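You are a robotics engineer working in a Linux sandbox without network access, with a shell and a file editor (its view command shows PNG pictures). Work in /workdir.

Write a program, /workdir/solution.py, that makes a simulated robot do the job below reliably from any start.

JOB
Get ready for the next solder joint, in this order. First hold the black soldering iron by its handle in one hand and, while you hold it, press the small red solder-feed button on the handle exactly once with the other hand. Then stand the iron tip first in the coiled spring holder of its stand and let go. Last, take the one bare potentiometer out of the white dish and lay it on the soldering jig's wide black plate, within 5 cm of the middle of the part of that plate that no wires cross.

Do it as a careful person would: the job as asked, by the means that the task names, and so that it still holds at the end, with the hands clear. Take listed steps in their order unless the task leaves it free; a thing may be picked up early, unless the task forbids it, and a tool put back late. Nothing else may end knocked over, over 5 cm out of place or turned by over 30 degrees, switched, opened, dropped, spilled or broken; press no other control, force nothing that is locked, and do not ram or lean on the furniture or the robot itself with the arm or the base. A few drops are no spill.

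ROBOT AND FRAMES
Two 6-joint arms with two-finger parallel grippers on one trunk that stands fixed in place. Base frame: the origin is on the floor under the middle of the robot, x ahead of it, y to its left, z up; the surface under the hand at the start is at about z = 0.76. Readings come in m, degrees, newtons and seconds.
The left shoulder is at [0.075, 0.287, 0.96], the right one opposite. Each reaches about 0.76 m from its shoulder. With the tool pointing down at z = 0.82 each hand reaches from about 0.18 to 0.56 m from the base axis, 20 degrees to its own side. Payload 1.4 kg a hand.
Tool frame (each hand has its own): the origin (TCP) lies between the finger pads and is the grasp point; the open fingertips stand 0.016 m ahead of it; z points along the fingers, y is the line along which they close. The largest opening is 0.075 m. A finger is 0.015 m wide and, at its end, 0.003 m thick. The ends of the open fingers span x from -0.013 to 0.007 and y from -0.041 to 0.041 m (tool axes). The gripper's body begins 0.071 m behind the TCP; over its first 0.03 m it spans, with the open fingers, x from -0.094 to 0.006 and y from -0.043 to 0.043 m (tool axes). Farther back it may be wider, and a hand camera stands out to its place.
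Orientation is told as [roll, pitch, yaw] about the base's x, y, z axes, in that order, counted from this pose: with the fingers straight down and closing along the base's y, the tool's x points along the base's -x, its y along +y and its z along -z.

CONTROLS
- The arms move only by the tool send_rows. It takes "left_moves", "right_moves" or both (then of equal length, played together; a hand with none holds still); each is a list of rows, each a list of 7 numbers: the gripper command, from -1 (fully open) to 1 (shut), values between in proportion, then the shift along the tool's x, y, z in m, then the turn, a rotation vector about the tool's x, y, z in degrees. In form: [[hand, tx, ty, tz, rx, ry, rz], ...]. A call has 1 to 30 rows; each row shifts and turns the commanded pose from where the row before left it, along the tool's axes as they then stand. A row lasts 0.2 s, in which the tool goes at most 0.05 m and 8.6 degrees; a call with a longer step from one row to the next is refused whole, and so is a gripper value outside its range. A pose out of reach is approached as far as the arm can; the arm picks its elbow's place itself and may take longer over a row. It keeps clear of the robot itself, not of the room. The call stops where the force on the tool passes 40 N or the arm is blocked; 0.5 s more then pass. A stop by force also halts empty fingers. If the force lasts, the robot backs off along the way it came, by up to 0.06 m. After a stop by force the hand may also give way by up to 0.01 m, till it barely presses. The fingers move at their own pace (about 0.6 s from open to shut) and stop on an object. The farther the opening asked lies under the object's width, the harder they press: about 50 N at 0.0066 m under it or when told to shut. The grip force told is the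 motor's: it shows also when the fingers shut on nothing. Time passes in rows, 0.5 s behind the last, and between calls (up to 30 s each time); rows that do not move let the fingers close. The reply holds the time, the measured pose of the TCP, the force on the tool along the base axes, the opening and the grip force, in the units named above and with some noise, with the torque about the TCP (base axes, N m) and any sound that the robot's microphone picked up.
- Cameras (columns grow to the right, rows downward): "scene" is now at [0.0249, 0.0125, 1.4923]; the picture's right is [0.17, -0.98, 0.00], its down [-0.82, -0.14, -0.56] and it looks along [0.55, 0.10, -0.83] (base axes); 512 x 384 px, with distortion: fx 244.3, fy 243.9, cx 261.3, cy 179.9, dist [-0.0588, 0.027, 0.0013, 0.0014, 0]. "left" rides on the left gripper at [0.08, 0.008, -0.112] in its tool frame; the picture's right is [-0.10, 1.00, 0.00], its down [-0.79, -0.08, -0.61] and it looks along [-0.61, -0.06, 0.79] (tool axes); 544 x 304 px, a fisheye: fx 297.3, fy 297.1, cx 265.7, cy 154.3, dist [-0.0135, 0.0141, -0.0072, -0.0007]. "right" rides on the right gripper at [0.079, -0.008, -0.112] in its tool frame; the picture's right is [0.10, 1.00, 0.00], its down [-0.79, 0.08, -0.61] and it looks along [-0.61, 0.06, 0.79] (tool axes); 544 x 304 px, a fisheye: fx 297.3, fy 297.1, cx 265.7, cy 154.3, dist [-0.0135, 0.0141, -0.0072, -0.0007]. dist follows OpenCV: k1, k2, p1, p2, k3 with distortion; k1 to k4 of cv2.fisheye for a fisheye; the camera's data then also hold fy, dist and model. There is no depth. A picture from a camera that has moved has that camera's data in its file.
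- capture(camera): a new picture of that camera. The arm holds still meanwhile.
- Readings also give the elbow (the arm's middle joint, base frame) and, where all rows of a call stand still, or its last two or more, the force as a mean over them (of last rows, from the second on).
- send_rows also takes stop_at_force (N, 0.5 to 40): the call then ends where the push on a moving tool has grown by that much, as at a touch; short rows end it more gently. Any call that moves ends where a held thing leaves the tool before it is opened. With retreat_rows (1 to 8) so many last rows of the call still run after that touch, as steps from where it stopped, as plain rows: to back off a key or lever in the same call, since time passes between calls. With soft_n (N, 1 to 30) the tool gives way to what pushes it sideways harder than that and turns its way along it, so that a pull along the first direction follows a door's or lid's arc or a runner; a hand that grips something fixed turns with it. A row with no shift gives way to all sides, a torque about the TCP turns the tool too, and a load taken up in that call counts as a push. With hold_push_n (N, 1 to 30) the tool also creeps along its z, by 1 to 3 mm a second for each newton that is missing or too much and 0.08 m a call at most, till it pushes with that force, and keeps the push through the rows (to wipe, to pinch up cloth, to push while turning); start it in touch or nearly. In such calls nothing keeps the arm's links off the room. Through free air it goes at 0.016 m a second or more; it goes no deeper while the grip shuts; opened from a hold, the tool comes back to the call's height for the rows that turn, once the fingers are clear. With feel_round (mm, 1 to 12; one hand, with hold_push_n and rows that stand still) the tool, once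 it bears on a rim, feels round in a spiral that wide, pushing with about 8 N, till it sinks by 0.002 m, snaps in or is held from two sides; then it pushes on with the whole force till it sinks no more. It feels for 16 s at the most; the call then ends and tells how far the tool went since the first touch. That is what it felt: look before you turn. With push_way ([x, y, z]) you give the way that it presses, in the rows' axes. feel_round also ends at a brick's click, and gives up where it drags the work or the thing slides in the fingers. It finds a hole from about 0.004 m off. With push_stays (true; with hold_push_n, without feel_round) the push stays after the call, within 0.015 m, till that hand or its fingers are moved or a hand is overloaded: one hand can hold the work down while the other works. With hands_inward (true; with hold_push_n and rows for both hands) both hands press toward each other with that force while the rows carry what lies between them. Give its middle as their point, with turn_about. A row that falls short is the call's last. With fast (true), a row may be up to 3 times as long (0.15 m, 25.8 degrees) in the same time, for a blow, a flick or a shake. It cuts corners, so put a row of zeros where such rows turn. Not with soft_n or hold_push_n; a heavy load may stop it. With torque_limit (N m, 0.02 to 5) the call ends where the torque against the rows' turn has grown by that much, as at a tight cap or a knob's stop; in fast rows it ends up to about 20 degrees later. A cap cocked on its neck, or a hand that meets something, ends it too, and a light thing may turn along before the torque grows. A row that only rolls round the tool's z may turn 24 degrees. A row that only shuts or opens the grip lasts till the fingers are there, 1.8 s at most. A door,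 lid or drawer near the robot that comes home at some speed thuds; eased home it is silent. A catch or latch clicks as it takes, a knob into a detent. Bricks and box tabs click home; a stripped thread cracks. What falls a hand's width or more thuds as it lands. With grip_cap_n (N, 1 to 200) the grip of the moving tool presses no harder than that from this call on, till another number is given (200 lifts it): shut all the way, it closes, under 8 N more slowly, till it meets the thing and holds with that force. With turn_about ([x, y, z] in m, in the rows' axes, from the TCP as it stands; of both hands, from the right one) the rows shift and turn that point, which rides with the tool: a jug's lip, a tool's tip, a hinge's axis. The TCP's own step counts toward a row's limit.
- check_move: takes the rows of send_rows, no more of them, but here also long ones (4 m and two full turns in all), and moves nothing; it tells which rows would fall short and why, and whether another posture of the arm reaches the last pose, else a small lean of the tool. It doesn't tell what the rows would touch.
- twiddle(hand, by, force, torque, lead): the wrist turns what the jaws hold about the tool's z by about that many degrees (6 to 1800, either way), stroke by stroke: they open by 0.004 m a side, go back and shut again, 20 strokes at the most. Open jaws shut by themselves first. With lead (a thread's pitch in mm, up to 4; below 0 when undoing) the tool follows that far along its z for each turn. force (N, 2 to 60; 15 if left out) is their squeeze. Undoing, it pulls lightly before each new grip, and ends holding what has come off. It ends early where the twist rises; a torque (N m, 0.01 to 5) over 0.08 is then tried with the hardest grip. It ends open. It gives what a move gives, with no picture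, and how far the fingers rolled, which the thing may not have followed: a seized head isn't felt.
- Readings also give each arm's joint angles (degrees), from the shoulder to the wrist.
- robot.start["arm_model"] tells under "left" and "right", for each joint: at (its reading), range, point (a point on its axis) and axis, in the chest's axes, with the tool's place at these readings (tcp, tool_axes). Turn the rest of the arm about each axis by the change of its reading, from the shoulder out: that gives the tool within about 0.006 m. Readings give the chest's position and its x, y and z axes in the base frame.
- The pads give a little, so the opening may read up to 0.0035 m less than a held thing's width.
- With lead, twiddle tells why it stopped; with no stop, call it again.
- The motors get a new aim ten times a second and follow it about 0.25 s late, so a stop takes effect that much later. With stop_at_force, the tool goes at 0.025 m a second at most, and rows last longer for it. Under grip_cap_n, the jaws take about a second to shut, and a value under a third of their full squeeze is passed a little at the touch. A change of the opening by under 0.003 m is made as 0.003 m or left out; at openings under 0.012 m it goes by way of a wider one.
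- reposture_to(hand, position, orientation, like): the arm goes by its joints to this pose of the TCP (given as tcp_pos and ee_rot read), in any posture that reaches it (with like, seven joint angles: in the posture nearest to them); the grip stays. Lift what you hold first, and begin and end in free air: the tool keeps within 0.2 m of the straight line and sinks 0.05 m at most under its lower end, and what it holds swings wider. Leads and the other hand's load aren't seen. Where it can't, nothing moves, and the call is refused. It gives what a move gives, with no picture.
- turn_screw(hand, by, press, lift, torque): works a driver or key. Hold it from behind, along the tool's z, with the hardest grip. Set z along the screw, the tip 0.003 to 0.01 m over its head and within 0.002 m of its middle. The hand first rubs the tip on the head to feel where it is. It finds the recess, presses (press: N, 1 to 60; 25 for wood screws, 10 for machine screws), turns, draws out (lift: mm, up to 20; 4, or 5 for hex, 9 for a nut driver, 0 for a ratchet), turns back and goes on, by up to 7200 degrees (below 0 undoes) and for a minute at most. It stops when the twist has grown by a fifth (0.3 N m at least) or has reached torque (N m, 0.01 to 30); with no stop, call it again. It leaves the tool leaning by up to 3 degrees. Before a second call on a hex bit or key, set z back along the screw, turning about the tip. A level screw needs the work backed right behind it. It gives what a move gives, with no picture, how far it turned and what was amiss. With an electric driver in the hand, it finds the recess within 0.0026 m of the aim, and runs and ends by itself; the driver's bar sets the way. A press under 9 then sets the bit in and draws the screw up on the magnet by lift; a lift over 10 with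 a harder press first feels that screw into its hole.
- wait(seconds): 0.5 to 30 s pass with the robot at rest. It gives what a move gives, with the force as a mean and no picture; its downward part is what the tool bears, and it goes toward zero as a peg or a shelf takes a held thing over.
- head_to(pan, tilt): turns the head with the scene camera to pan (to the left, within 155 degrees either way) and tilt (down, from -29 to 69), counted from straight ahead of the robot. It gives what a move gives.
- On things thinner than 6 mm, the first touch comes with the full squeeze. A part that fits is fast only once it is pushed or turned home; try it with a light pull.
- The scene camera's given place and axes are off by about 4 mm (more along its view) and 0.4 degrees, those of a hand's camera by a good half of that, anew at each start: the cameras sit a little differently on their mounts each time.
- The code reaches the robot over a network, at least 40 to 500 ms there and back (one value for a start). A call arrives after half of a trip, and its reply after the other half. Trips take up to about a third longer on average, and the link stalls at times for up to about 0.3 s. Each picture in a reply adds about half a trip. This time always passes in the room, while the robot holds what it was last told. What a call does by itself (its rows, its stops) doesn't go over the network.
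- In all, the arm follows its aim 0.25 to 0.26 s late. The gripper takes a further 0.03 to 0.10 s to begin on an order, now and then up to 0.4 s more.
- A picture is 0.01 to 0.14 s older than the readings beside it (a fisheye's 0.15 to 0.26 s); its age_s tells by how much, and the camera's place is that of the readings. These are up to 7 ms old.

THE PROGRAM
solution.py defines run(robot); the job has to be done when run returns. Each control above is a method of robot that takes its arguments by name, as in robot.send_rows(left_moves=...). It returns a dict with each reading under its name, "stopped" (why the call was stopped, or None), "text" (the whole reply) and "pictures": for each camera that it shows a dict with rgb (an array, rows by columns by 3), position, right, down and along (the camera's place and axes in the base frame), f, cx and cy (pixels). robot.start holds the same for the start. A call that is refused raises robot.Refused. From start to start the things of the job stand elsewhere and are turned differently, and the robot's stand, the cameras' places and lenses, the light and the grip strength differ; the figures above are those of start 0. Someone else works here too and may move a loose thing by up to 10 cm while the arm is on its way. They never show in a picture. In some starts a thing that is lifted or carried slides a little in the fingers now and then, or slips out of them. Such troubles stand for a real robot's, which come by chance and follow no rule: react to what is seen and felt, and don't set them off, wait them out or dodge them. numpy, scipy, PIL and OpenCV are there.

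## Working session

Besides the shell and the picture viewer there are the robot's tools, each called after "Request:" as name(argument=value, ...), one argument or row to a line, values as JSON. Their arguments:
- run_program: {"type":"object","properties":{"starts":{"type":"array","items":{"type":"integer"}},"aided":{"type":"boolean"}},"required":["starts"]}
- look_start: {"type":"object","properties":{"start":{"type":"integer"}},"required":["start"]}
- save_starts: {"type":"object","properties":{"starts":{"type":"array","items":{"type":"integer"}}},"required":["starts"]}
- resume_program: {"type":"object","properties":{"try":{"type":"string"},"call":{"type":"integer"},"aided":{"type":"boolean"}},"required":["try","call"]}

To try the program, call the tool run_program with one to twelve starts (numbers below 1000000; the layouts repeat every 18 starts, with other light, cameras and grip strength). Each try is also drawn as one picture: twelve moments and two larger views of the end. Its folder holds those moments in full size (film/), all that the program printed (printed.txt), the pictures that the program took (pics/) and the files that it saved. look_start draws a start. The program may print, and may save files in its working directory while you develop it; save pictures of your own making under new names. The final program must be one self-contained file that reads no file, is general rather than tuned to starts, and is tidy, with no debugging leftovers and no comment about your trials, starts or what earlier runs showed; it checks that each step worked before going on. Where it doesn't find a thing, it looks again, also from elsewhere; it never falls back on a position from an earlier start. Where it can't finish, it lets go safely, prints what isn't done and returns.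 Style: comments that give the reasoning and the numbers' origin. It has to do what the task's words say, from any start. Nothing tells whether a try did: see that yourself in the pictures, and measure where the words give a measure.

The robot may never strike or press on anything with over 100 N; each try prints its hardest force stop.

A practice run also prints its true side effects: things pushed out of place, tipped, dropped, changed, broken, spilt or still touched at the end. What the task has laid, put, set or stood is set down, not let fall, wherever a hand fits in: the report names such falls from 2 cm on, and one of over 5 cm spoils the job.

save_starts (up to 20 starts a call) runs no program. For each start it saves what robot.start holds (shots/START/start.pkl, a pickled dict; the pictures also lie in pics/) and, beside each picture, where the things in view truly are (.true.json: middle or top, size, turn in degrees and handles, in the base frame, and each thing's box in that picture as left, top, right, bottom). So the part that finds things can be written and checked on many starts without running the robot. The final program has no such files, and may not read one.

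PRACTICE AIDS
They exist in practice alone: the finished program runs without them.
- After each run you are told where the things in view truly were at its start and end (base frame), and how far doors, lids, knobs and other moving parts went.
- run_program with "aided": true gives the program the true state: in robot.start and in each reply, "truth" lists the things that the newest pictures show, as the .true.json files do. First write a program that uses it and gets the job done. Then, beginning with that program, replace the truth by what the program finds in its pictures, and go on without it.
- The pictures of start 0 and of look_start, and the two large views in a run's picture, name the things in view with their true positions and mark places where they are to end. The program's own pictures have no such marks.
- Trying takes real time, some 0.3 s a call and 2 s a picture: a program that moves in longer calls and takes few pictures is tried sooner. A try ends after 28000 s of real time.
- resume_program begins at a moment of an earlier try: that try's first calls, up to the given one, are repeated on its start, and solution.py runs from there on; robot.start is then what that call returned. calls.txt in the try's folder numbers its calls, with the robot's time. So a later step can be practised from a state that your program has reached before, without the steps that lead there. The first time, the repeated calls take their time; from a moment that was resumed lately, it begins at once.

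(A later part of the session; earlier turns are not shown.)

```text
truly, at the start (base frame, m): soldering iron middle [0.421, -0.235, 0.771], turned 110.0 degrees; solder feed button middle [0.424, -0.233, 0.782], slid to -0.0 (shut 0.0, open 0.002); spring holder top [0.614, -0.166, 0.777], turned -90.0 degrees; jig-held potentiometer middle [0.57, 0.236, 0.773], turned -90.0 degrees; black jig plate top [0.43, 0.045, 0.779], turned -95.0 degrees; jig-held potentiometer middle [0.395, -0.002, 0.772], turned -95.0 degrees; jig-held potentiometer middle [0.411, -0.004, 0.772], turned -95.0 degrees; short paper sheet middle [0.437, -0.208, 0.76], its own corners [[0.361, -0.126, 0.76], [0.347, -0.266, 0.76], [0.511, -0.284, 0.76], [0.529, -0.156, 0.76]], 100% lying open; lead plug middle [0.427, 0.106, 0.763], turned to -0.1 degrees (shut 0.0, open 100.0); jig-held potentiometer middle [0.426, -0.005, 0.772], turned -95.0 degrees; jig-held potentiometer middle [0.442, -0.006, 0.772], turned -95.0 degrees; jig-held potentiometer middle [0.457, -0.008, 0.772], turned -95.0 degrees; soldering jig middle [0.469, -0.004, 0.77], turned -95.0 degrees; jig-held potentiometer middle [0.473, -0.009, 0.772], turned -95.0 degrees; pen cap middle [0.507, -0.202, 0.763], turned 95.0 degrees; lead wire middle [0.505, 0.022, 0.78], turned to -0.7 degrees (shut 0.0, open 100.0)
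truly, at the end (base frame, m): soldering iron middle [0.428, -0.232, 0.771], turned 113.0 degrees; solder feed button middle [0.432, -0.23, 0.782], slid to -0.0 (shut 0.0, open 0.002); spring holder top [0.614, -0.166, 0.777], turned -90.0 degrees; black jig plate top [0.43, 0.045, 0.779], turned -95.0 degrees; lead dish middle [0.455, 0.59, 0.773], turned -90.0 degrees; solder feed tube middle [0.474, -0.625, 0.763]; iron cable middle [0.497, -0.591, 0.764]; cream card sheet middle [0.504, 0.312, 0.76], its own corners [[0.364, 0.502, 0.76], [0.36, 0.132, 0.76], [0.643, 0.122, 0.761], [0.647, 0.492, 0.76]], 100% lying open; short paper sheet middle [0.437, -0.208, 0.76], its own corners [[0.36, -0.126, 0.76], [0.347, -0.267, 0.76], [0.511, -0.284, 0.76], [0.529, -0.156, 0.76]], 100% lying open; heat dial middle [0.62, -0.516, 0.795], turned to 162.0 degrees (shut 0.0, open 270.0); packing tape roll middle [0.563, -0.274, 0.797], turned -90.0 degrees; kitchen scale middle [0.485, 0.775, 0.769], turned -90.0 degrees; spare solder spool middle [0.62, -0.445, 0.775], turned -90.0 degrees
truly, parts that move: solder feed button slides from 0 (shut) to 2 (open) mm: -0 at the start, -0 to 2 on the way, -0 at the end; lead plug turns from 0 (shut) to 100 (open) degrees: -0.1 at the start, -0.1 to -0.1 on the way, -0.1 at the end; lead wire turns from 0 (shut) to 100 (open) degrees: -0.7 at the start, -0.7 to -0.7 on the way, -0.7 at the end; lead plug turns from 0 (shut) to 100 (open) degrees: -0 at the start, -0 to -0 on the way, -0 at the end; lead plug turns from 0 (shut) to 100 (open) degrees: -0 at the start, -0 to -0 on the way, -0 at the end; lead plug turns from 0 (shut) to 100 (open) degrees: -0 at the start, -0 to -0 on the way, -0 at the end; lead plug turns from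 0 (shut) to 100 (open) degrees: -0 at the start, -0 to -0 on the way, -0 at the end; lead wire turns from 0 (shut) to 100 (open) degrees: -0 at the start, -0 to -0 on the way, -0 at the end

start 23: the program ran to its end; ended at 350 s after 260 calls; force stops 0; side effects: none; picture: runs/018_start23/film.png
truly, at the start (base frame, m): soldering iron middle [0.443, -0.255, 0.771], turned 105.0 degrees; solder feed button middle [0.447, -0.254, 0.782], slid to -0.0 (shut 0.0, open 0.002); spring holder top [0.664, -0.166, 0.777], turned -90.0 degrees; jig-held potentiometer middle [0.62, 0.236, 0.773], turned -90.0 degrees; black jig plate top [0.48, 0.045, 0.779], turned -95.0 degrees; jig-held potentiometer middle [0.445, -0.002, 0.772], turned -95.0 degrees; jig-held potentiometer middle [0.461, -0.004, 0.772], turned -95.0 degrees; jig-held potentiometer middle [0.476, -0.005, 0.772], turned -95.0 degrees; lead plug middle [0.477, 0.106, 0.763], turned to -0.2 degrees (shut 0.0, open 100.0); jig-held potentiometer middle [0.492, -0.006, 0.772], turned -95.0 degrees; jig-held potentiometer middle [0.508, -0.008, 0.772], turned -95.0 degrees; soldering jig middle [0.519, -0.004, 0.77], turned -95.0 degrees; jig-held potentiometer middle [0.523, -0.009, 0.772], turned -95.0 degrees; jig-held potentiometer middle [0.539, -0.01, 0.772], turned -95.0 degrees; lead wire middle [0.555, 0.022, 0.78], turned to -0.7 degrees (shut 0.0, open 100.0); lead plug middle [0.557, 0.113, 0.777], turned to 0.0 degrees (shut 0.0, open 100.0)
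truly, at the end (base frame, m): soldering iron middle [0.445, -0.253, 0.771], turned 107.0 degrees; solder feed button middle [0.449, -0.251, 0.782], slid to -0.0 (shut 0.0, open 0.002); spring holder top [0.664, -0.166, 0.777], turned -90.0 degrees; jig-held potentiometer middle [0.665, 0.206, 0.772], turned 100.0 degrees; black jig plate top [0.48, 0.045, 0.779], turned -95.0 degrees; lead dish middle [0.505, 0.59, 0.773], turned -90.0 degrees; iron cable middle [0.533, -0.605, 0.764]; solder feed tube middle [0.517, -0.638, 0.764]; lead wire middle [0.515, 0.283, 0.764], turned to 0.4 degrees (shut 0.0, open 100.0); lead wire middle [0.523, 0.292, 0.762], turned to -0.0 degrees (shut 0.0, open 100.0); lead wire middle [0.508, 0.269, 0.762], turned to -0.9 degrees (shut 0.0, open 100.0); red wire end middle [0.464, 0.21, 0.762], turned to -0.0 degrees (shut 0.0, open 40.0); yellow wire end middle [0.467, 0.21, 0.762], turned to -0.0 degrees (shut 0.0, open 40.0); lead wire middle [0.529, 0.273, 0.762], turned to -0.2 degrees (shut 0.0, open 100.0); lead wire middle [0.515, 0.251, 0.763], turned to -1.6 degrees (shut 0.0, open 100.0); lead wire middle [0.524, 0.261, 0.764], turned to 0.3 degrees (shut 0.0, open 100.0)
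truly, parts that move: solder feed button slides from 0 (shut) to 2 (open) mm: -0 at the start, -0 to 2 on the way, -0 at the end; lead plug turns from 0 (shut) to 100 (open) degrees: -0.2 at the start, -0.2 to -0.2 on the way, -0.2 at the end; lead wire turns from 0 (shut) to 100 (open) degrees: -0.7 at the start, -0.7 to 0 on the way, 0 at the end; lead plug turns from 0 (shut) to 100 (open) degrees: 0 at the start, 0 to 0 on the way, 0 at the end; lead plug turns from 0 (shut) to 100 (open) degrees: -0 at the start, -0 to -0 on the way, -0 at the end; lead plug turns from 0 (shut) to 100 (open) degrees: -0 at the start, -0 to -0 on the way, -0 at the end; lead plug turns from 0 (shut) to 100 (open) degrees: -0 at the start, -0 to -0 on the way, -0 at the end; lead wire turns from 0 (shut) to 100 (open) degrees: -0 at the start, -0 to -0 on the way, -0 at the end

start 24: the program ran to its end; ended at 241 s after 174 calls; force stops 0; side effects: none; picture: runs/018_start24/film.png
truly, at the start (base frame, m): soldering iron middle [0.297, -0.317, 0.771], turned 70.0 degrees; solder feed button middle [0.3, -0.318, 0.782], slid to -0.0 (shut 0.0, open 0.002); spring holder top [0.514, -0.216, 0.777], turned -90.0 degrees; jig-held potentiometer middle [0.47, 0.186, 0.773], turned -90.0 degrees; black jig plate top [0.33, -0.005, 0.779], turned -95.0 degrees; lead plug middle [0.327, 0.056, 0.763], turned to -0.1 degrees (shut 0.0, open 100.0); jig-held potentiometer middle [0.295, -0.052, 0.772], turned -95.0 degrees; lead wire middle [0.322, 0.1, 0.762], turned to -0.2 degrees (shut 0.0, open 100.0); jig-held potentiometer middle [0.311, -0.054, 0.772], turned -95.0 degrees; jig-held potentiometer middle [0.326, -0.055, 0.772], turned -95.0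 degrees; potentiometer shaft middle [0.294, -0.064, 0.77], turned to 150.0 degrees (shut 0.0, open 300.0); lead wire middle [0.32, 0.12, 0.762], turned to 0.0 degrees (shut 0.0, open 100.0); potentiometer shaft middle [0.31, -0.066, 0.77], turned to 150.0 degrees (shut 0.0, open 300.0); lead wire middle [0.402, 0.029, 0.78], turned to -0.0 degrees (shut 0.0, open 100.0); jig-held potentiometer middle [0.342, -0.056, 0.772], turned -95.0 degrees; soldering jig middle [0.369, -0.054, 0.77], turned -95.0 degrees
truly, at the end (base frame, m): soldering iron middle [0.301, -0.316, 0.771], turned 73.0 degrees; solder feed button middle [0.305, -0.317, 0.783], slid to -0.0 (shut 0.0, open 0.002); spring holder top [0.514, -0.216, 0.777], turned -90.0 degrees; jig-held potentiometer middle [0.349, 0.0, 0.787], turned -94.0 degrees; black jig plate top [0.333, -0.006, 0.779], turned -95.0 degrees; lead dish middle [0.355, 0.54, 0.773], turned -90.0 degrees; iron cable middle [0.364, -0.665, 0.765]; solder feed tube middle [0.367, -0.669, 0.763]; short paper sheet middle [0.337, -0.258, 0.76], its own corners [[0.261, -0.176, 0.76], [0.247, -0.316, 0.761], [0.411, -0.334, 0.76], [0.429, -0.206, 0.76]], 100% lying open; packing tape roll middle [0.463, -0.324, 0.797], turned -90.0 degrees; cream card sheet middle [0.404, 0.262, 0.76], its own corners [[0.264, 0.452, 0.76], [0.26, 0.082, 0.76], [0.543, 0.072, 0.761], [0.547, 0.442, 0.76]], 100% lying open; heat dial middle [0.52, -0.566, 0.795], turned to 162.0 degrees (shut 0.0, open 270.0); spare solder spool middle [0.52, -0.495, 0.775], turned -90.0 degrees; pen cap middle [0.407, -0.252, 0.763], turned 95.0 degrees; circuit board middle [0.467, -0.314, 0.761], turned -97.0 degrees; kitchen scale middle [0.385, 0.725, 0.769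], turned -90.0 degrees
truly, parts that move: solder feed button slides from 0 (shut) to 2 (open) mm: -0 at the start, -0 to 2 on the way, -0 at the end; lead plug turns from 0 (shut) to 100 (open) degrees: -0.1 at the start, -0.4 to -0.1 on the way, -0.4 at the end; lead wire turns from 0 (shut) to 100 (open) degrees: -0.2 at the start, -0.2 to -0.2 on the way, -0.2 at the end; potentiometer shaft turns from 0 (shut) to 300 (open) degrees: 150 at the start, 150 to 150 on the way, 150 at the end; lead wire turns from 0 (shut) to 100 (open) degrees: 0 at the start, 0 to 0 on the way, 0 at the end; potentiometer shaft turns from 0 (shut) to 300 (open) degrees: 150 at the start, 150 to 150 on the way, 150 at the end; lead wire turns from 0 (shut) to 100 (open) degrees: -0 at the start, -0 to -0 on the way, -0 at the end; lead plug turns from 0 (shut) to 100 (open) degrees: -0 at the start, -0 to -0 on the way, -0 at the end

start 25: the program ran to its end; ended at 303 s after 175 calls; force stops 0; side effects: none; picture: runs/018_start25/film.png
truly, at the start (base frame, m): soldering iron middle [0.418, -0.19, 0.771], turned 102.0 degrees; solder feed button middle [0.422, -0.188, 0.782], slid to -0.0 (shut 0.0, open 0.002); spring holder top [0.614, -0.116, 0.777], turned -90.0 degrees; jig-held potentiometer middle [0.57, 0.286, 0.773], turned -90.0 degrees; black jig plate top [0.43, 0.095, 0.779], turned -95.0 degrees; jig-held potentiometer middle [0.395, 0.048, 0.772], turned -95.0 degrees; jig-held potentiometer middle [0.411, 0.046, 0.772], turned -95.0 degrees; lead plug middle [0.427, 0.156, 0.763], turned to -0.1 degrees (shut 0.0, open 100.0); jig-held potentiometer middle [0.426, 0.045, 0.772], turned -95.0 degrees; jig-held potentiometer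 middle [0.442, 0.044, 0.772], turned -95.0 degrees; jig-held potentiometer middle [0.457, 0.042, 0.772], turned -95.0 degrees; soldering jig middle [0.469, 0.046, 0.77], turned -95.0 degrees; jig-held potentiometer middle [0.473, 0.041, 0.772], turned -95.0 degrees; lead plug middle [0.507, 0.164, 0.778], turned to 0.0 degrees (shut 0.0, open 100.0); lead wire middle [0.505, 0.072, 0.78], turned to -0.7 degrees (shut 0.0, open 100.0); jig-held potentiometer middle [0.489, 0.04, 0.772], turned -95.0 degrees
truly, at the end (base frame, m): soldering iron middle [0.421, -0.187, 0.771], turned 105.0 degrees; solder feed button middle [0.424, -0.186, 0.782], slid to -0.0 (shut 0.0, open 0.002); spring holder top [0.614, -0.116, 0.777], turned -90.0 degrees; jig-held potentiometer middle [0.453, 0.095, 0.787], turned -95.0 degrees; black jig plate top [0.433, 0.094, 0.779], turned -95.0 degrees; solder feed tube middle [0.457, -0.579, 0.763]; iron cable middle [0.486, -0.549, 0.764]; red wire end middle [0.414, 0.26, 0.762], turned to -0.0 degrees (shut 0.0, open 40.0); lead dish middle [0.455, 0.64, 0.773], turned -90.0 degrees; yellow wire end middle [0.417, 0.26, 0.762], turned to 0.0 degrees (shut 0.0, open 40.0); wire lead middle [0.416, 0.255, 0.762], turned 95.0 degrees; cream card sheet middle [0.504, 0.362, 0.76], its own corners [[0.364, 0.552, 0.76], [0.36, 0.182, 0.76], [0.643, 0.172, 0.761], [0.647, 0.542, 0.76]], 100% lying open; wire lead middle [0.488, 0.278, 0.765], turned -70.0 degrees; lead wire middle [0.42, 0.22, 0.762], turned to 0.0 degrees (shut 0.0, open 100.0); wire lead middle [0.49, 0.275, 0.762], turned -73.0 degrees; red wire end middle [0.491, 0.274, 0.766], turned to -0.0 degrees (shut 0.0, open 40.0)
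truly, parts that move: solder feed button slides from 0 (shut) to 2 (open) mm: -0 at the start, -0 to 2 on the way, -0 at the end; lead plug turns from 0 (shut) to 100 (open) degrees: -0.1 at the start, -0.1 to -0.1 on the way, -0.1 at the end; lead plug turns from 0 (shut) to 100 (open) degrees: 0 at the start, 0 to 0 on the way, 0 at the end; lead wire turns from 0 (shut) to 100 (open) degrees: -0.7 at the start, -0.7 to 0 on the way, 0 at the end; lead plug turns from 0 (shut) to 100 (open) degrees: -0 at the start, -0 to -0 on the way, -0 at the end; lead plug turns from 0 (shut) to 100 (open) degrees: 0 at the start, 0 to 0 on the way, 0 at the end; lead plug turns from 0 (shut) to 100 (open) degrees: -0 at the start, -0 to -0 on the way, -0 at the end; lead wire turns from 0 (shut) to 100 (open) degrees: 0 at the start, 0 to 0 on the way, 0 at the end

start 26: the program ran to its end; ended at 252 s after 187 calls; force stops 0; side effects: none; picture: runs/018_start26/film.png
truly, at the start (base frame, m): soldering iron middle [0.365, -0.299, 0.771], turned 96.0 degrees; solder feed button middle [0.369, -0.298, 0.782], slid to -0.0 (shut 0.0, open 0.002); spring holder top [0.564, -0.216, 0.777], turned -90.0 degrees; jig-held potentiometer middle [0.52, 0.186, 0.773], turned -90.0 degrees; black jig plate top [0.38, -0.005, 0.779], turned -95.0 degrees; jig-held potentiometer middle [0.345, -0.052, 0.772], turned -95.0 degrees; potentiometer shaft middle [0.344, -0.065, 0.77], turned to 150.0 degrees (shut 0.0, open 300.0); jig-held potentiometer middle [0.361, -0.054, 0.772], turned -95.0 degrees; short paper sheet middle [0.387, -0.258, 0.76], its own corners [[0.311, -0.176, 0.76], [0.297, -0.316, 0.76], [0.461, -0.334, 0.76], [0.479, -0.206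, 0.76]], 100% lying open; jig-held potentiometer middle [0.376, -0.055, 0.772], turned -95.0 degrees; lead plug middle [0.377, 0.056, 0.763], turned to -0.2 degrees (shut 0.0, open 100.0); jig-held potentiometer middle [0.392, -0.056, 0.772], turned -95.0 degrees; jig-held potentiometer middle [0.407, -0.058, 0.772], turned -95.0 degrees; soldering jig middle [0.419, -0.054, 0.77], turned -95.0 degrees; jig-held potentiometer middle [0.423, -0.059, 0.772], turned -95.0 degrees; lead wire middle [0.455, -0.028, 0.78], turned to -0.7 degrees (shut 0.0, open 100.0)
truly, at the end (base frame, m): soldering iron middle [0.369, -0.298, 0.771], turned 98.0 degrees; solder feed button middle [0.373, -0.297, 0.782], slid to -0.0 (shut 0.0, open 0.002); spring holder top [0.564, -0.216, 0.777], turned -90.0 degrees; jig-held potentiometer middle [0.387, -0.025, 0.787], turned -87.0 degrees; black jig plate top [0.38, -0.004, 0.779], turned -95.0 degrees; lead dish middle [0.405, 0.54, 0.773], turned -90.0 degrees; iron cable middle [0.432, -0.655, 0.764]; short paper sheet middle [0.387, -0.258, 0.76], its own corners [[0.31, -0.176, 0.76], [0.297, -0.316, 0.76], [0.461, -0.334, 0.76], [0.479, -0.206, 0.76]], 100% lying open; solder feed tube middle [0.416, -0.684, 0.763]; packing tape roll middle [0.513, -0.324, 0.797], turned -90.0 degrees; kitchen scale middle [0.435, 0.725, 0.769], turned -90.0 degrees; pen cap middle [0.457, -0.252, 0.763], turned 94.0 degrees; cream card sheet middle [0.454, 0.262, 0.76], its own corners [[0.314, 0.452, 0.76], [0.31, 0.082, 0.76], [0.593, 0.072, 0.761], [0.597, 0.442, 0.76]], 100% lying open; heat dial middle [0.57, -0.566, 0.795], turned to 162.0 degrees (shut 0.0, open 270.0); spare solder spool middle [0.57, -0.495, 0.775], turned -90.0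 degrees; circuit board middle [0.517, -0.314, 0.761], turned -97.0 degrees
truly, parts that move: solder feed button slides from 0 (shut) to 2 (open) mm: -0 at the start, -0 to 2 on the way, -0 at the end; potentiometer shaft turns from 0 (shut) to 300 (open) degrees: 150 at the start, 150 to 150 on the way, 150 at the end; lead plug turns from 0 (shut) to 100 (open) degrees: -0.2 at the start, -0.2 to -0 on the way, -0 at the end; lead wire turns from 0 (shut) to 100 (open) degrees: -0.7 at the start, -0.7 to 0 on the way, 0 at the end; lead plug turns from 0 (shut) to 100 (open) degrees: -0 at the start, -0 to -0 on the way, -0 at the end; lead plug turns from 0 (shut) to 100 (open) degrees: -0 at the start, -0 to -0 on the way, -0 at the end; lead plug turns from 0 (shut) to 100 (open) degrees: -0 at the start, -0 to -0 on the way, -0 at the end; lead wire turns from 0 (shut) to 100 (open) degrees: 0 at the start, 0 to 0 on the way, 0 at the end

start 29: the program ran to its end; ended at 222 s after 175 calls; force stops 0; side effects: none; picture: runs/018_start29/film.png
truly, at the start (base frame, m): soldering iron middle [0.29, -0.169, 0.771], turned 105.0 degrees; solder feed button middle [0.294, -0.168, 0.782], slid to -0.0 (shut 0.0, open 0.002); spring holder top [0.514, -0.066, 0.777], turned -90.0 degrees; jig-held potentiometer middle [0.47, 0.336, 0.773], turned -90.0 degrees; black jig plate top [0.33, 0.145, 0.779], turned -95.0 degrees; jig-held potentiometer middle [0.295, 0.098, 0.772], turned -95.0 degrees; jig-held potentiometer middle [0.311, 0.096, 0.772], turned -95.0 degrees; jig-held potentiometer middle [0.326, 0.095, 0.772], turned -95.0 degrees; jig-held potentiometer middle [0.342, 0.094, 0.772], turned -95.0 degrees; potentiometer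 shaft middle [0.294, 0.086, 0.77], turned to 150.0 degrees (shut 0.0, open 300.0); potentiometer shaft middle [0.31, 0.084, 0.77], turned to 150.0 degrees (shut 0.0, open 300.0); potentiometer shaft middle [0.325, 0.083, 0.77], turned to 150.0 degrees (shut 0.0, open 300.0); soldering jig middle [0.369, 0.096, 0.77], turned -95.0 degrees; jig-held potentiometer middle [0.357, 0.092, 0.772], turned -95.0 degrees; short paper sheet middle [0.337, -0.108, 0.76], its own corners [[0.261, -0.026, 0.76], [0.247, -0.166, 0.761], [0.411, -0.184, 0.76], [0.429, -0.056, 0.76]], 100% lying open; potentiometer shaft middle [0.341, 0.081, 0.77], turned to 150.0 degrees (shut 0.0, open 300.0)
truly, at the end (base frame, m): soldering iron middle [0.301, -0.168, 0.771], turned 107.0 degrees; solder feed button middle [0.304, -0.166, 0.782], slid to -0.0 (shut 0.0, open 0.002); spring holder top [0.514, -0.066, 0.777], turned -90.0 degrees; jig-held potentiometer middle [0.356, 0.152, 0.787], turned -91.0 degrees; black jig plate top [0.334, 0.144, 0.779], turned -96.0 degrees; solder feed tube middle [0.364, -0.526, 0.768]; iron cable middle [0.387, -0.51, 0.764]; red wire end middle [0.315, 0.31, 0.762], turned to -0.0 degrees (shut 0.0, open 40.0); cream card sheet middle [0.404, 0.412, 0.76], its own corners [[0.264, 0.602, 0.76], [0.26, 0.232, 0.76], [0.543, 0.222, 0.761], [0.547, 0.592, 0.76]], 100% lying open; yellow wire end middle [0.317, 0.31, 0.762], turned to 0.0 degrees (shut 0.0, open 40.0); wire lead middle [0.316, 0.305, 0.762], turned 95.0 degrees; wire lead middle [0.388, 0.328, 0.765], turned -71.0 degrees; wire lead middle [0.39, 0.325, 0.762], turned -73.0 degrees; red wire end middle [0.391, 0.324, 0.766], turned to -0.0 degrees (shut 0.0, open 40.0); yellow wire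 end middle [0.39, 0.323, 0.764], turned to -0.1 degrees (shut 0.0, open 40.0); wire lead middle [0.399, 0.321, 0.762], turned -65.0 degrees
truly, parts that move: solder feed button slides from 0 (shut) to 2 (open) mm: -0 at the start, -0 to 2 on the way, -0 at the end; potentiometer shaft turns from 0 (shut) to 300 (open) degrees: 150 at the start, 150 to 150 on the way, 150 at the end; potentiometer shaft turns from 0 (shut) to 300 (open) degrees: 150 at the start, 150 to 150 on the way, 150 at the end; potentiometer shaft turns from 0 (shut) to 300 (open) degrees: 150 at the start, 150 to 150 on the way, 150 at the end; potentiometer shaft turns from 0 (shut) to 300 (open) degrees: 150 at the start, 150 to 150 on the way, 150 at the end; lead plug turns from 0 (shut) to 100 (open) degrees: 0 at the start, 0 to 0 on the way, 0 at the end; lead plug turns from 0 (shut) to 100 (open) degrees: -0 at the start, -0 to -0 on the way, -0 at the end; lead plug turns from 0 (shut) to 100 (open) degrees: -0 at the start, -0 to -0 on the way, -0 at the end

start 31: the program ran to its end; ended at 239 s after 188 calls; force stops 0; side effects: none; picture: runs/018_start31/film.png
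truly, at the start (base frame, m): soldering iron middle [0.228, -0.249, 0.771], turned 96.0 degrees; solder feed button middle [0.232, -0.248, 0.782], slid to -0.0 (shut 0.0, open 0.002); spring holder top [0.464, -0.166, 0.777], turned -90.0 degrees; jig-held potentiometer middle [0.42, 0.236, 0.773], turned -90.0 degrees; black jig plate top [0.28, 0.045, 0.779], turned -95.0 degrees; packing tape roll middle [0.413, -0.274, 0.797], turned -90.0 degrees; jig-held potentiometer middle [0.261, -0.004, 0.772], turned -95.0 degrees; jig-held potentiometer middle [0.245, -0.002, 0.772], turned -95.0 degrees; jig-held potentiometer middle [0.276, -0.005, 0.772], turned -95.0 degrees; jig-held potentiometer middle [0.292, -0.006, 0.772], turned -95.0 degrees; potentiometer shaft middle [0.26, -0.016, 0.77], turned to 150.0 degrees (shut 0.0, open 300.0); potentiometer shaft middle [0.244, -0.014, 0.77], turned to 150.0 degrees (shut 0.0, open 300.0); potentiometer shaft middle [0.275, -0.017, 0.77], turned to 150.0 degrees (shut 0.0, open 300.0); jig-held potentiometer middle [0.308, -0.008, 0.772], turned -95.0 degrees; soldering jig middle [0.319, -0.004, 0.77], turned -95.0 degrees; potentiometer shaft middle [0.291, -0.019, 0.77], turned to 150.0 degrees (shut 0.0, open 300.0)
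truly, at the end (base frame, m): soldering iron middle [0.23, -0.246, 0.771], turned 97.0 degrees; solder feed button middle [0.233, -0.245, 0.782], slid to -0.0 (shut 0.0, open 0.002); spring holder top [0.464, -0.166, 0.777], turned -90.0 degrees; jig-held potentiometer middle [0.277, 0.021, 0.787], turned -84.0 degrees; black jig plate top [0.281, 0.045, 0.779], turned -95.0 degrees; lead dish middle [0.305, 0.59, 0.773], turned -90.0 degrees; iron cable middle [0.331, -0.602, 0.764]; solder feed tube middle [0.316, -0.628, 0.763]; heat dial middle [0.47, -0.516, 0.795], turned to 162.0 degrees (shut 0.0, open 270.0); kitchen scale tare button middle [0.249, 0.72, 0.779], slid to -0.0 (shut 0.0, open 0.002); spare solder spool middle [0.47, -0.445, 0.775], turned -90.0 degrees; feed dial middle [0.47, -0.565, 0.795], turned to 90.0 degrees (shut 0.0, open 270.0); cream card sheet middle [0.354, 0.312, 0.76], its own corners [[0.214, 0.502, 0.76], [0.21, 0.132, 0.76], [0.493, 0.122, 0.761], [0.497, 0.492, 0.76]], 100% lying open; station power switch middle [0.477, -0.616, 0.835], turned to -13.0 degrees (shut -13.0, open 13.0); packing tape roll middle [0.413, -0.274, 0.797], turned -90.0 degrees; feeder spool middle [0.565, -0.56, 0.903], turned to 0.0 degrees (shut 0.0, open 360.0)
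truly, parts that move: solder feed button slides from 0 (shut) to 2 (open) mm: -0 at the start, -0 to 2 on the way, -0 at the end; potentiometer shaft turns from 0 (shut) to 300 (open) degrees: 150 at the start, 150 to 150 on the way, 150 at the end; potentiometer shaft turns from 0 (shut) to 300 (open) degrees: 150 at the start, 150 to 150 on the way, 150 at the end; potentiometer shaft turns from 0 (shut) to 300 (open) degrees: 150 at the start, 150 to 150 on the way, 150 at the end; potentiometer shaft turns from 0 (shut) to 300 (open) degrees: 150 at the start, 150 to 150 on the way, 150 at the end; lead wire turns from 0 (shut) to 100 (open) degrees: 0 at the start, 0 to 0 on the way, 0 at the end; lead wire turns from 0 (shut) to 100 (open) degrees: -0 at the start, -0 to -0 on the way, -0 at the end; lead wire turns from 0 (shut) to 100 (open) degrees: -0 at the start, -0 to -0 on the way, -0 at the end

start 32: the program ran to its end; ended at 308 s after 238 calls; force stops 0; side effects: lead was pushed out of place; picture: runs/018_start32/film.png
truly, at the start (base frame, m): soldering iron middle [0.4, -0.199, 0.771], turned 109.0 degrees; solder feed button middle [0.403, -0.197, 0.782], slid to -0.0 (shut 0.0, open 0.002); spring holder top [0.614, -0.116, 0.777], turned -90.0 degrees; jig-held potentiometer middle [0.57, 0.286, 0.773], turned -90.0 degrees; black jig plate top [0.43, 0.095, 0.779], turned -95.0 degrees; jig-held potentiometer middle [0.395, 0.048, 0.772], turned -95.0 degrees; potentiometer shaft middle [0.394, 0.036, 0.77], turned to 150.0 degrees (shut 0.0, open 300.0); jig-held potentiometer middle [0.411, 0.046, 0.772], turned -95.0 degrees; lead plug middle [0.427, 0.156, 0.763], turned to -0.1 degrees (shut 0.0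, open 100.0); jig-held potentiometer middle [0.426, 0.045, 0.772], turned -95.0 degrees; short paper sheet middle [0.437, -0.158, 0.76], its own corners [[0.361, -0.076, 0.76], [0.347, -0.216, 0.76], [0.511, -0.234, 0.76], [0.529, -0.106, 0.76]], 100% lying open; jig-held potentiometer middle [0.442, 0.044, 0.772], turned -95.0 degrees; wire lead middle [0.416, 0.255, 0.762], turned 95.0 degrees; jig-held potentiometer middle [0.457, 0.042, 0.772], turned -95.0 degrees; soldering jig middle [0.469, 0.046, 0.77], turned -95.0 degrees; jig-held potentiometer middle [0.473, 0.041, 0.772], turned -95.0 degrees
truly, at the end (base frame, m): soldering iron middle [0.4, -0.187, 0.771], turned 118.0 degrees; solder feed button middle [0.403, -0.185, 0.782], slid to -0.0 (shut 0.0, open 0.002); spring holder top [0.614, -0.116, 0.777], turned -90.0 degrees; jig-held potentiometer middle [0.453, 0.078, 0.786], turned -176.0 degrees; black jig plate top [0.434, 0.094, 0.779], turned -95.0 degrees; solder feed tube middle [0.459, -0.574, 0.763]; iron cable middle [0.493, -0.54, 0.764]; lead dish middle [0.455, 0.64, 0.773], turned -90.0 degrees; red wire end middle [0.414, 0.26, 0.762], turned to -0.0 degrees (shut 0.0, open 40.0); yellow wire end middle [0.417, 0.26, 0.762], turned to 0.0 degrees (shut 0.0, open 40.0); cream card sheet middle [0.504, 0.362, 0.76], its own corners [[0.364, 0.552, 0.76], [0.36, 0.182, 0.76], [0.643, 0.172, 0.761], [0.647, 0.542, 0.76]], 100% lying open; wire lead middle [0.416, 0.255, 0.762], turned 95.0 degrees; wire lead middle [0.486, 0.277, 0.763], turned -69.0 degrees; wire lead middle [0.49, 0.275, 0.762], turned -74.0 degrees; lead wire middle [0.42, 0.22, 0.762], turned to 0.0 degrees (shut 0.0, open 100.0); yellow wire end middle [0.488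, 0.272, 0.763], turned to -1.0 degrees (shut 0.0, open 40.0)
truly, parts that move: solder feed button slides from 0 (shut) to 2 (open) mm: -0 at the start, -0 to 2 on the way, -0 at the end; potentiometer shaft turns from 0 (shut) to 300 (open) degrees: 150 at the start, 150 to 150 on the way, 150 at the end; lead plug turns from 0 (shut) to 100 (open) degrees: -0.1 at the start, -0.1 to 0 on the way, 0 at the end; lead plug turns from 0 (shut) to 100 (open) degrees: -0 at the start, -0 to -0 on the way, -0 at the end; lead plug turns from 0 (shut) to 100 (open) degrees: -0 at the start, -0 to -0 on the way, -0 at the end; lead wire turns from 0 (shut) to 100 (open) degrees: 0 at the start, 0 to 0 on the way, 0 at the end; lead plug turns from 0 (shut) to 100 (open) degrees: -0 at the start, -0 to -0 on the way, -0 at the end; lead wire turns from 0 (shut) to 100 (open) degrees: -0 at the start, -0 to -0 on the way, -0 at the end

start 35: the program ran to its end; ended at 292 s after 182 calls; force stops 0; side effects: none; picture: runs/018_start35/film.png
truly, at the start (base frame, m): soldering iron middle [0.306, -0.283, 0.771], turned 62.0 degrees; solder feed button middle [0.31, -0.284, 0.782], slid to -0.0 (shut 0.0, open 0.002); spring holder top [0.514, -0.216, 0.777], turned -90.0 degrees; jig-held potentiometer middle [0.47, 0.186, 0.773], turned -90.0 degrees; black jig plate top [0.33, -0.005, 0.779], turned -95.0 degrees; short paper sheet middle [0.337, -0.258, 0.76], its own corners [[0.261, -0.176, 0.76], [0.247, -0.316, 0.761], [0.411, -0.334, 0.76], [0.429, -0.206, 0.76]], 100% lying open; lead plug middle [0.327, 0.056, 0.763], turned to -0.1 degrees (shut 0.0, open 100.0); jig-held potentiometer middle [0.295, -0.052, 0.772], turned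 -95.0 degrees; lead wire middle [0.324, 0.08, 0.762], turned to 0.0 degrees (shut 0.0, open 100.0); jig-held potentiometer middle [0.311, -0.054, 0.772], turned -95.0 degrees; potentiometer shaft middle [0.294, -0.064, 0.77], turned to 150.0 degrees (shut 0.0, open 300.0); jig-held potentiometer middle [0.326, -0.055, 0.772], turned -95.0 degrees; lead wire middle [0.322, 0.1, 0.762], turned to -0.2 degrees (shut 0.0, open 100.0); potentiometer shaft middle [0.31, -0.066, 0.77], turned to 150.0 degrees (shut 0.0, open 300.0); pen cap middle [0.407, -0.252, 0.763], turned 94.0 degrees; jig-held potentiometer middle [0.342, -0.056, 0.772], turned -95.0 degrees
truly, at the end (base frame, m): soldering iron middle [0.311, -0.283, 0.771], turned 64.0 degrees; solder feed button middle [0.314, -0.284, 0.782], slid to -0.0 (shut 0.0, open 0.002); spring holder top [0.514, -0.216, 0.777], turned -90.0 degrees; jig-held potentiometer middle [0.342, -0.014, 0.787], turned -91.0 degrees; black jig plate top [0.333, -0.006, 0.779], turned -95.0 degrees; lead dish middle [0.355, 0.54, 0.773], turned -90.0 degrees; kitchen scale tare button middle [0.299, 0.67, 0.779], slid to -0.0 (shut 0.0, open 0.002); iron cable middle [0.355, -0.644, 0.764]; solder feed tube middle [0.352, -0.667, 0.764]; packing tape roll middle [0.463, -0.324, 0.797], turned -90.0 degrees; short paper sheet middle [0.337, -0.258, 0.76], its own corners [[0.261, -0.176, 0.76], [0.247, -0.316, 0.761], [0.411, -0.334, 0.76], [0.43, -0.206, 0.76]], 100% lying open; heat dial middle [0.52, -0.566, 0.795], turned to 162.0 degrees (shut 0.0, open 270.0); spare solder spool middle [0.52, -0.495, 0.775], turned -90.0 degrees; cream card sheet middle [0.404, 0.262, 0.76], its own corners [[0.264, 0.452, 0.76], [0.26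, 0.082, 0.76], [0.543, 0.072, 0.761], [0.547, 0.442, 0.76]], 100% lying open; kitchen scale middle [0.385, 0.725, 0.769], turned -90.0 degrees; circuit board middle [0.467, -0.314, 0.761], turned -97.0 degrees
truly, parts that move: solder feed button slides from 0 (shut) to 2 (open) mm: -0 at the start, -0 to 2 on the way, -0 at the end; lead plug turns from 0 (shut) to 100 (open) degrees: -0.1 at the start, -0.3 to -0 on the way, -0.3 at the end; lead wire turns from 0 (shut) to 100 (open) degrees: 0 at the start, 0 to 0 on the way, 0 at the end; potentiometer shaft turns from 0 (shut) to 300 (open) degrees: 150 at the start, 150 to 150 on the way, 150 at the end; lead wire turns from 0 (shut) to 100 (open) degrees: -0.2 at the start, -0.2 to -0.2 on the way, -0.2 at the end; potentiometer shaft turns from 0 (shut) to 300 (open) degrees: 150 at the start, 150 to 150 on the way, 150 at the end; lead plug turns from 0 (shut) to 100 (open) degrees: -0 at the start, -0 to -0 on the way, -0 at the end; lead plug turns from 0 (shut) to 100 (open) degrees: -0 at the start, -0 to -0 on the way, -0 at the end
```

```bash
cd /workdir; python - <<'EOF'
import glob,re
for d in sorted(glob.glob('runs/018_*'),key=lambda d:int(d.split('start')[1])):
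    t=open(d+'/dev.txt').read()
    st=re.findall(r'stroke (\w) (\S+) clicks (\d) (\d) \[(.*?)\]',t)
    j=re.search(r'joints (.*)',t)
    print(d[9:].ljust(8),' '.join(f"{'|' if k=='A' else ''}{k}{a}{'+'+b if b!='0' else ''}{'' if n=='0.002' else '('+n[2:]+')'}" for k,o,a,b,n in st), 'J3',j and j.group(1).replace('[',' ').split()[2], 'shares',[float(x[:4]) for x in re.findall(r'share (\S+)',t)])
EOF
./v 18 'TROUBLE|GAVE|\*|Trace' | cut -c1-200
```

```text
start5   |A1(0014) B1 C1 D1 E1 |A1 B1(0017) C1(0018) D2(0014) E1 |A1 B1 C1(0017) D1(0013) E1 J3 68.6 shares [0.07, 1.0, 0.2]
start19  |A1 B1 C3(0019) D1(0018) E1(0019) |A1 B1 C3(0019) D2 E1 |A1 B1 C2 D1(0017) E1(0019) J3 68.4 shares [0.0, 0.5]
start20  |A1(0016) B1(0018) C4(001) D2(0015) E1(0018) |A1 B1 C4(0017) D1(0017) E3 |A1 B1(0017) C1 D1+1(0011) E1(0019) J3 73.3 shares [0.02, 0.78]
start22  |A1 B1 C1 D1 E1 |A1 B1 C1 D1(0016) E1 |A1 B1 C2 D1 E1 J3 78. shares [0.0, 0.0, 0.0, 0.46]
start23  |A1 B1 C3(0019) D2 E4 |A1 B3 C3(0018) D2(0015) E1 |A1 B1 C1 D1(0013) E1 J3 69.5 shares [0.16]
start24  |A1 B1 C1 D2(0017) E1 |A1 B1 C3(0017) D1 E1 |A1 B1 C1 D1 E1 J3 70.5 shares [0.32]
start25  |A1(0019) B1 C3 D1 E1 |A1 B1 C4(0015) D2(0018) E1 |A1 B1 C4 D2(0016) E1 J3 95.6 shares [0.76]
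start26  |A1 B1 C3 D2(0013) E1(0018) |A1(0019) B1 C2 D1 E1 |A1 B1 C1 D1(0014) E1 J3 71.2 shares [0.0, 0.0, 0.89, 0.41]
start29  |A1 B2 C1 D1 E1 |A1 B1 C1 D1 E1 |A1 B1 C1 D1 E1 J3 110.4 shares [0.3]
start31  |A1 B1 C1 D1 E1 |A1 B1 C1 D1 E1 |A1 B1 C2 D1 E1 J3 82.9 shares [0.0, 0.0, 0.0, 0.37]
start32  |A1 B1 C3 D1 E1 |A1 B1 C1 D1 E1 |A1 B1 C3 D1 E1 J3 99.1 shares [0.0, 0.13]
start35  |A1 B1 C1(0017) D2(0009) E1 |A1(0019) B1 C2 D3 E3(0019) |A1 B1(0017) C2 D1(0015) E1(0019) J3 72.1 shares [0.0, 0.19]
== /workdir/runs/018_start19
== /workdir/runs/018_start20
[c169 p44 t271.4]   * stopped in row 3 (left hand): the force on the tool passed its limit at 40 N (the readings are from after the stop); the commanded pose is now the measured one []
== /workdir/runs/018_start22
[c170 p49 t215.5] TROUBLE the potentiometer is no longer where it was
[c185 p56 t240.3] TROUBLE the potentiometer is no longer where it was
[c205 p64 t271.4] TROUBLE the potentiometer is no longer where it was
[c225 p72 t303.2] TROUBLE the potentiometer is no longer where it was
[c229 p72 t313.3] GAVE UP
== /workdir/runs/018_start23
[c155 p38 t213.7]   * stopped in row 1 (left hand): the held thing left the tool; the commanded pose is now the measured one []
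[c155 p38 t213.7] TROUBLE the potentiometer is not in the hand
[c184 p48 t252.2] TROUBLE the potentiometer is not in the hand
[c207 p57 t283.9] TROUBLE the potentiometer is not in the hand
[c256 p73 t342.2] TROUBLE the potentiometer is not in the hand
[c260 p73 t349.9] GAVE UP
== /workdir/runs/018_start24
== /workdir/runs/018_start25
== /workdir/runs/018_start26
== /workdir/runs/018_start29
== /workdir/runs/018_start31
== /workdir/runs/018_start32
[c22 p7 t23.8]   * stopped in row 1 (right hand): the held thing left the tool; the commanded pose is now the measured one ['heard: thud']
[c22 p7 t23.8] TROUBLE the right hand was stopped: stopped in row 1 (right hand): the held thing left the tool; the commanded pose is now the measured one
[c200 p54 t255.2] TROUBLE the potentiometer is not in the hand
== /workdir/runs/018_start35
== /workdir/runs/018_start5
[c182 p49 t235.6]   * stopped in row 5 (left hand): the held thing left the tool; the commanded pose is now the measured one []
[c182 p49 t235.6] TROUBLE the left hand was stopped: stopped in row 5 (left hand): the held thing left the tool; the commanded pose is now the measured one
[c225 p64 t282.4] TROUBLE the potentiometer is not in the hand
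[c258 p77 t319.8] TROUBLE the potentiometer is no longer where it was
[c263 p79 t326.7] TROUBLE that place is out of reach
[c265 p79 t332.1] GAVE UP
```

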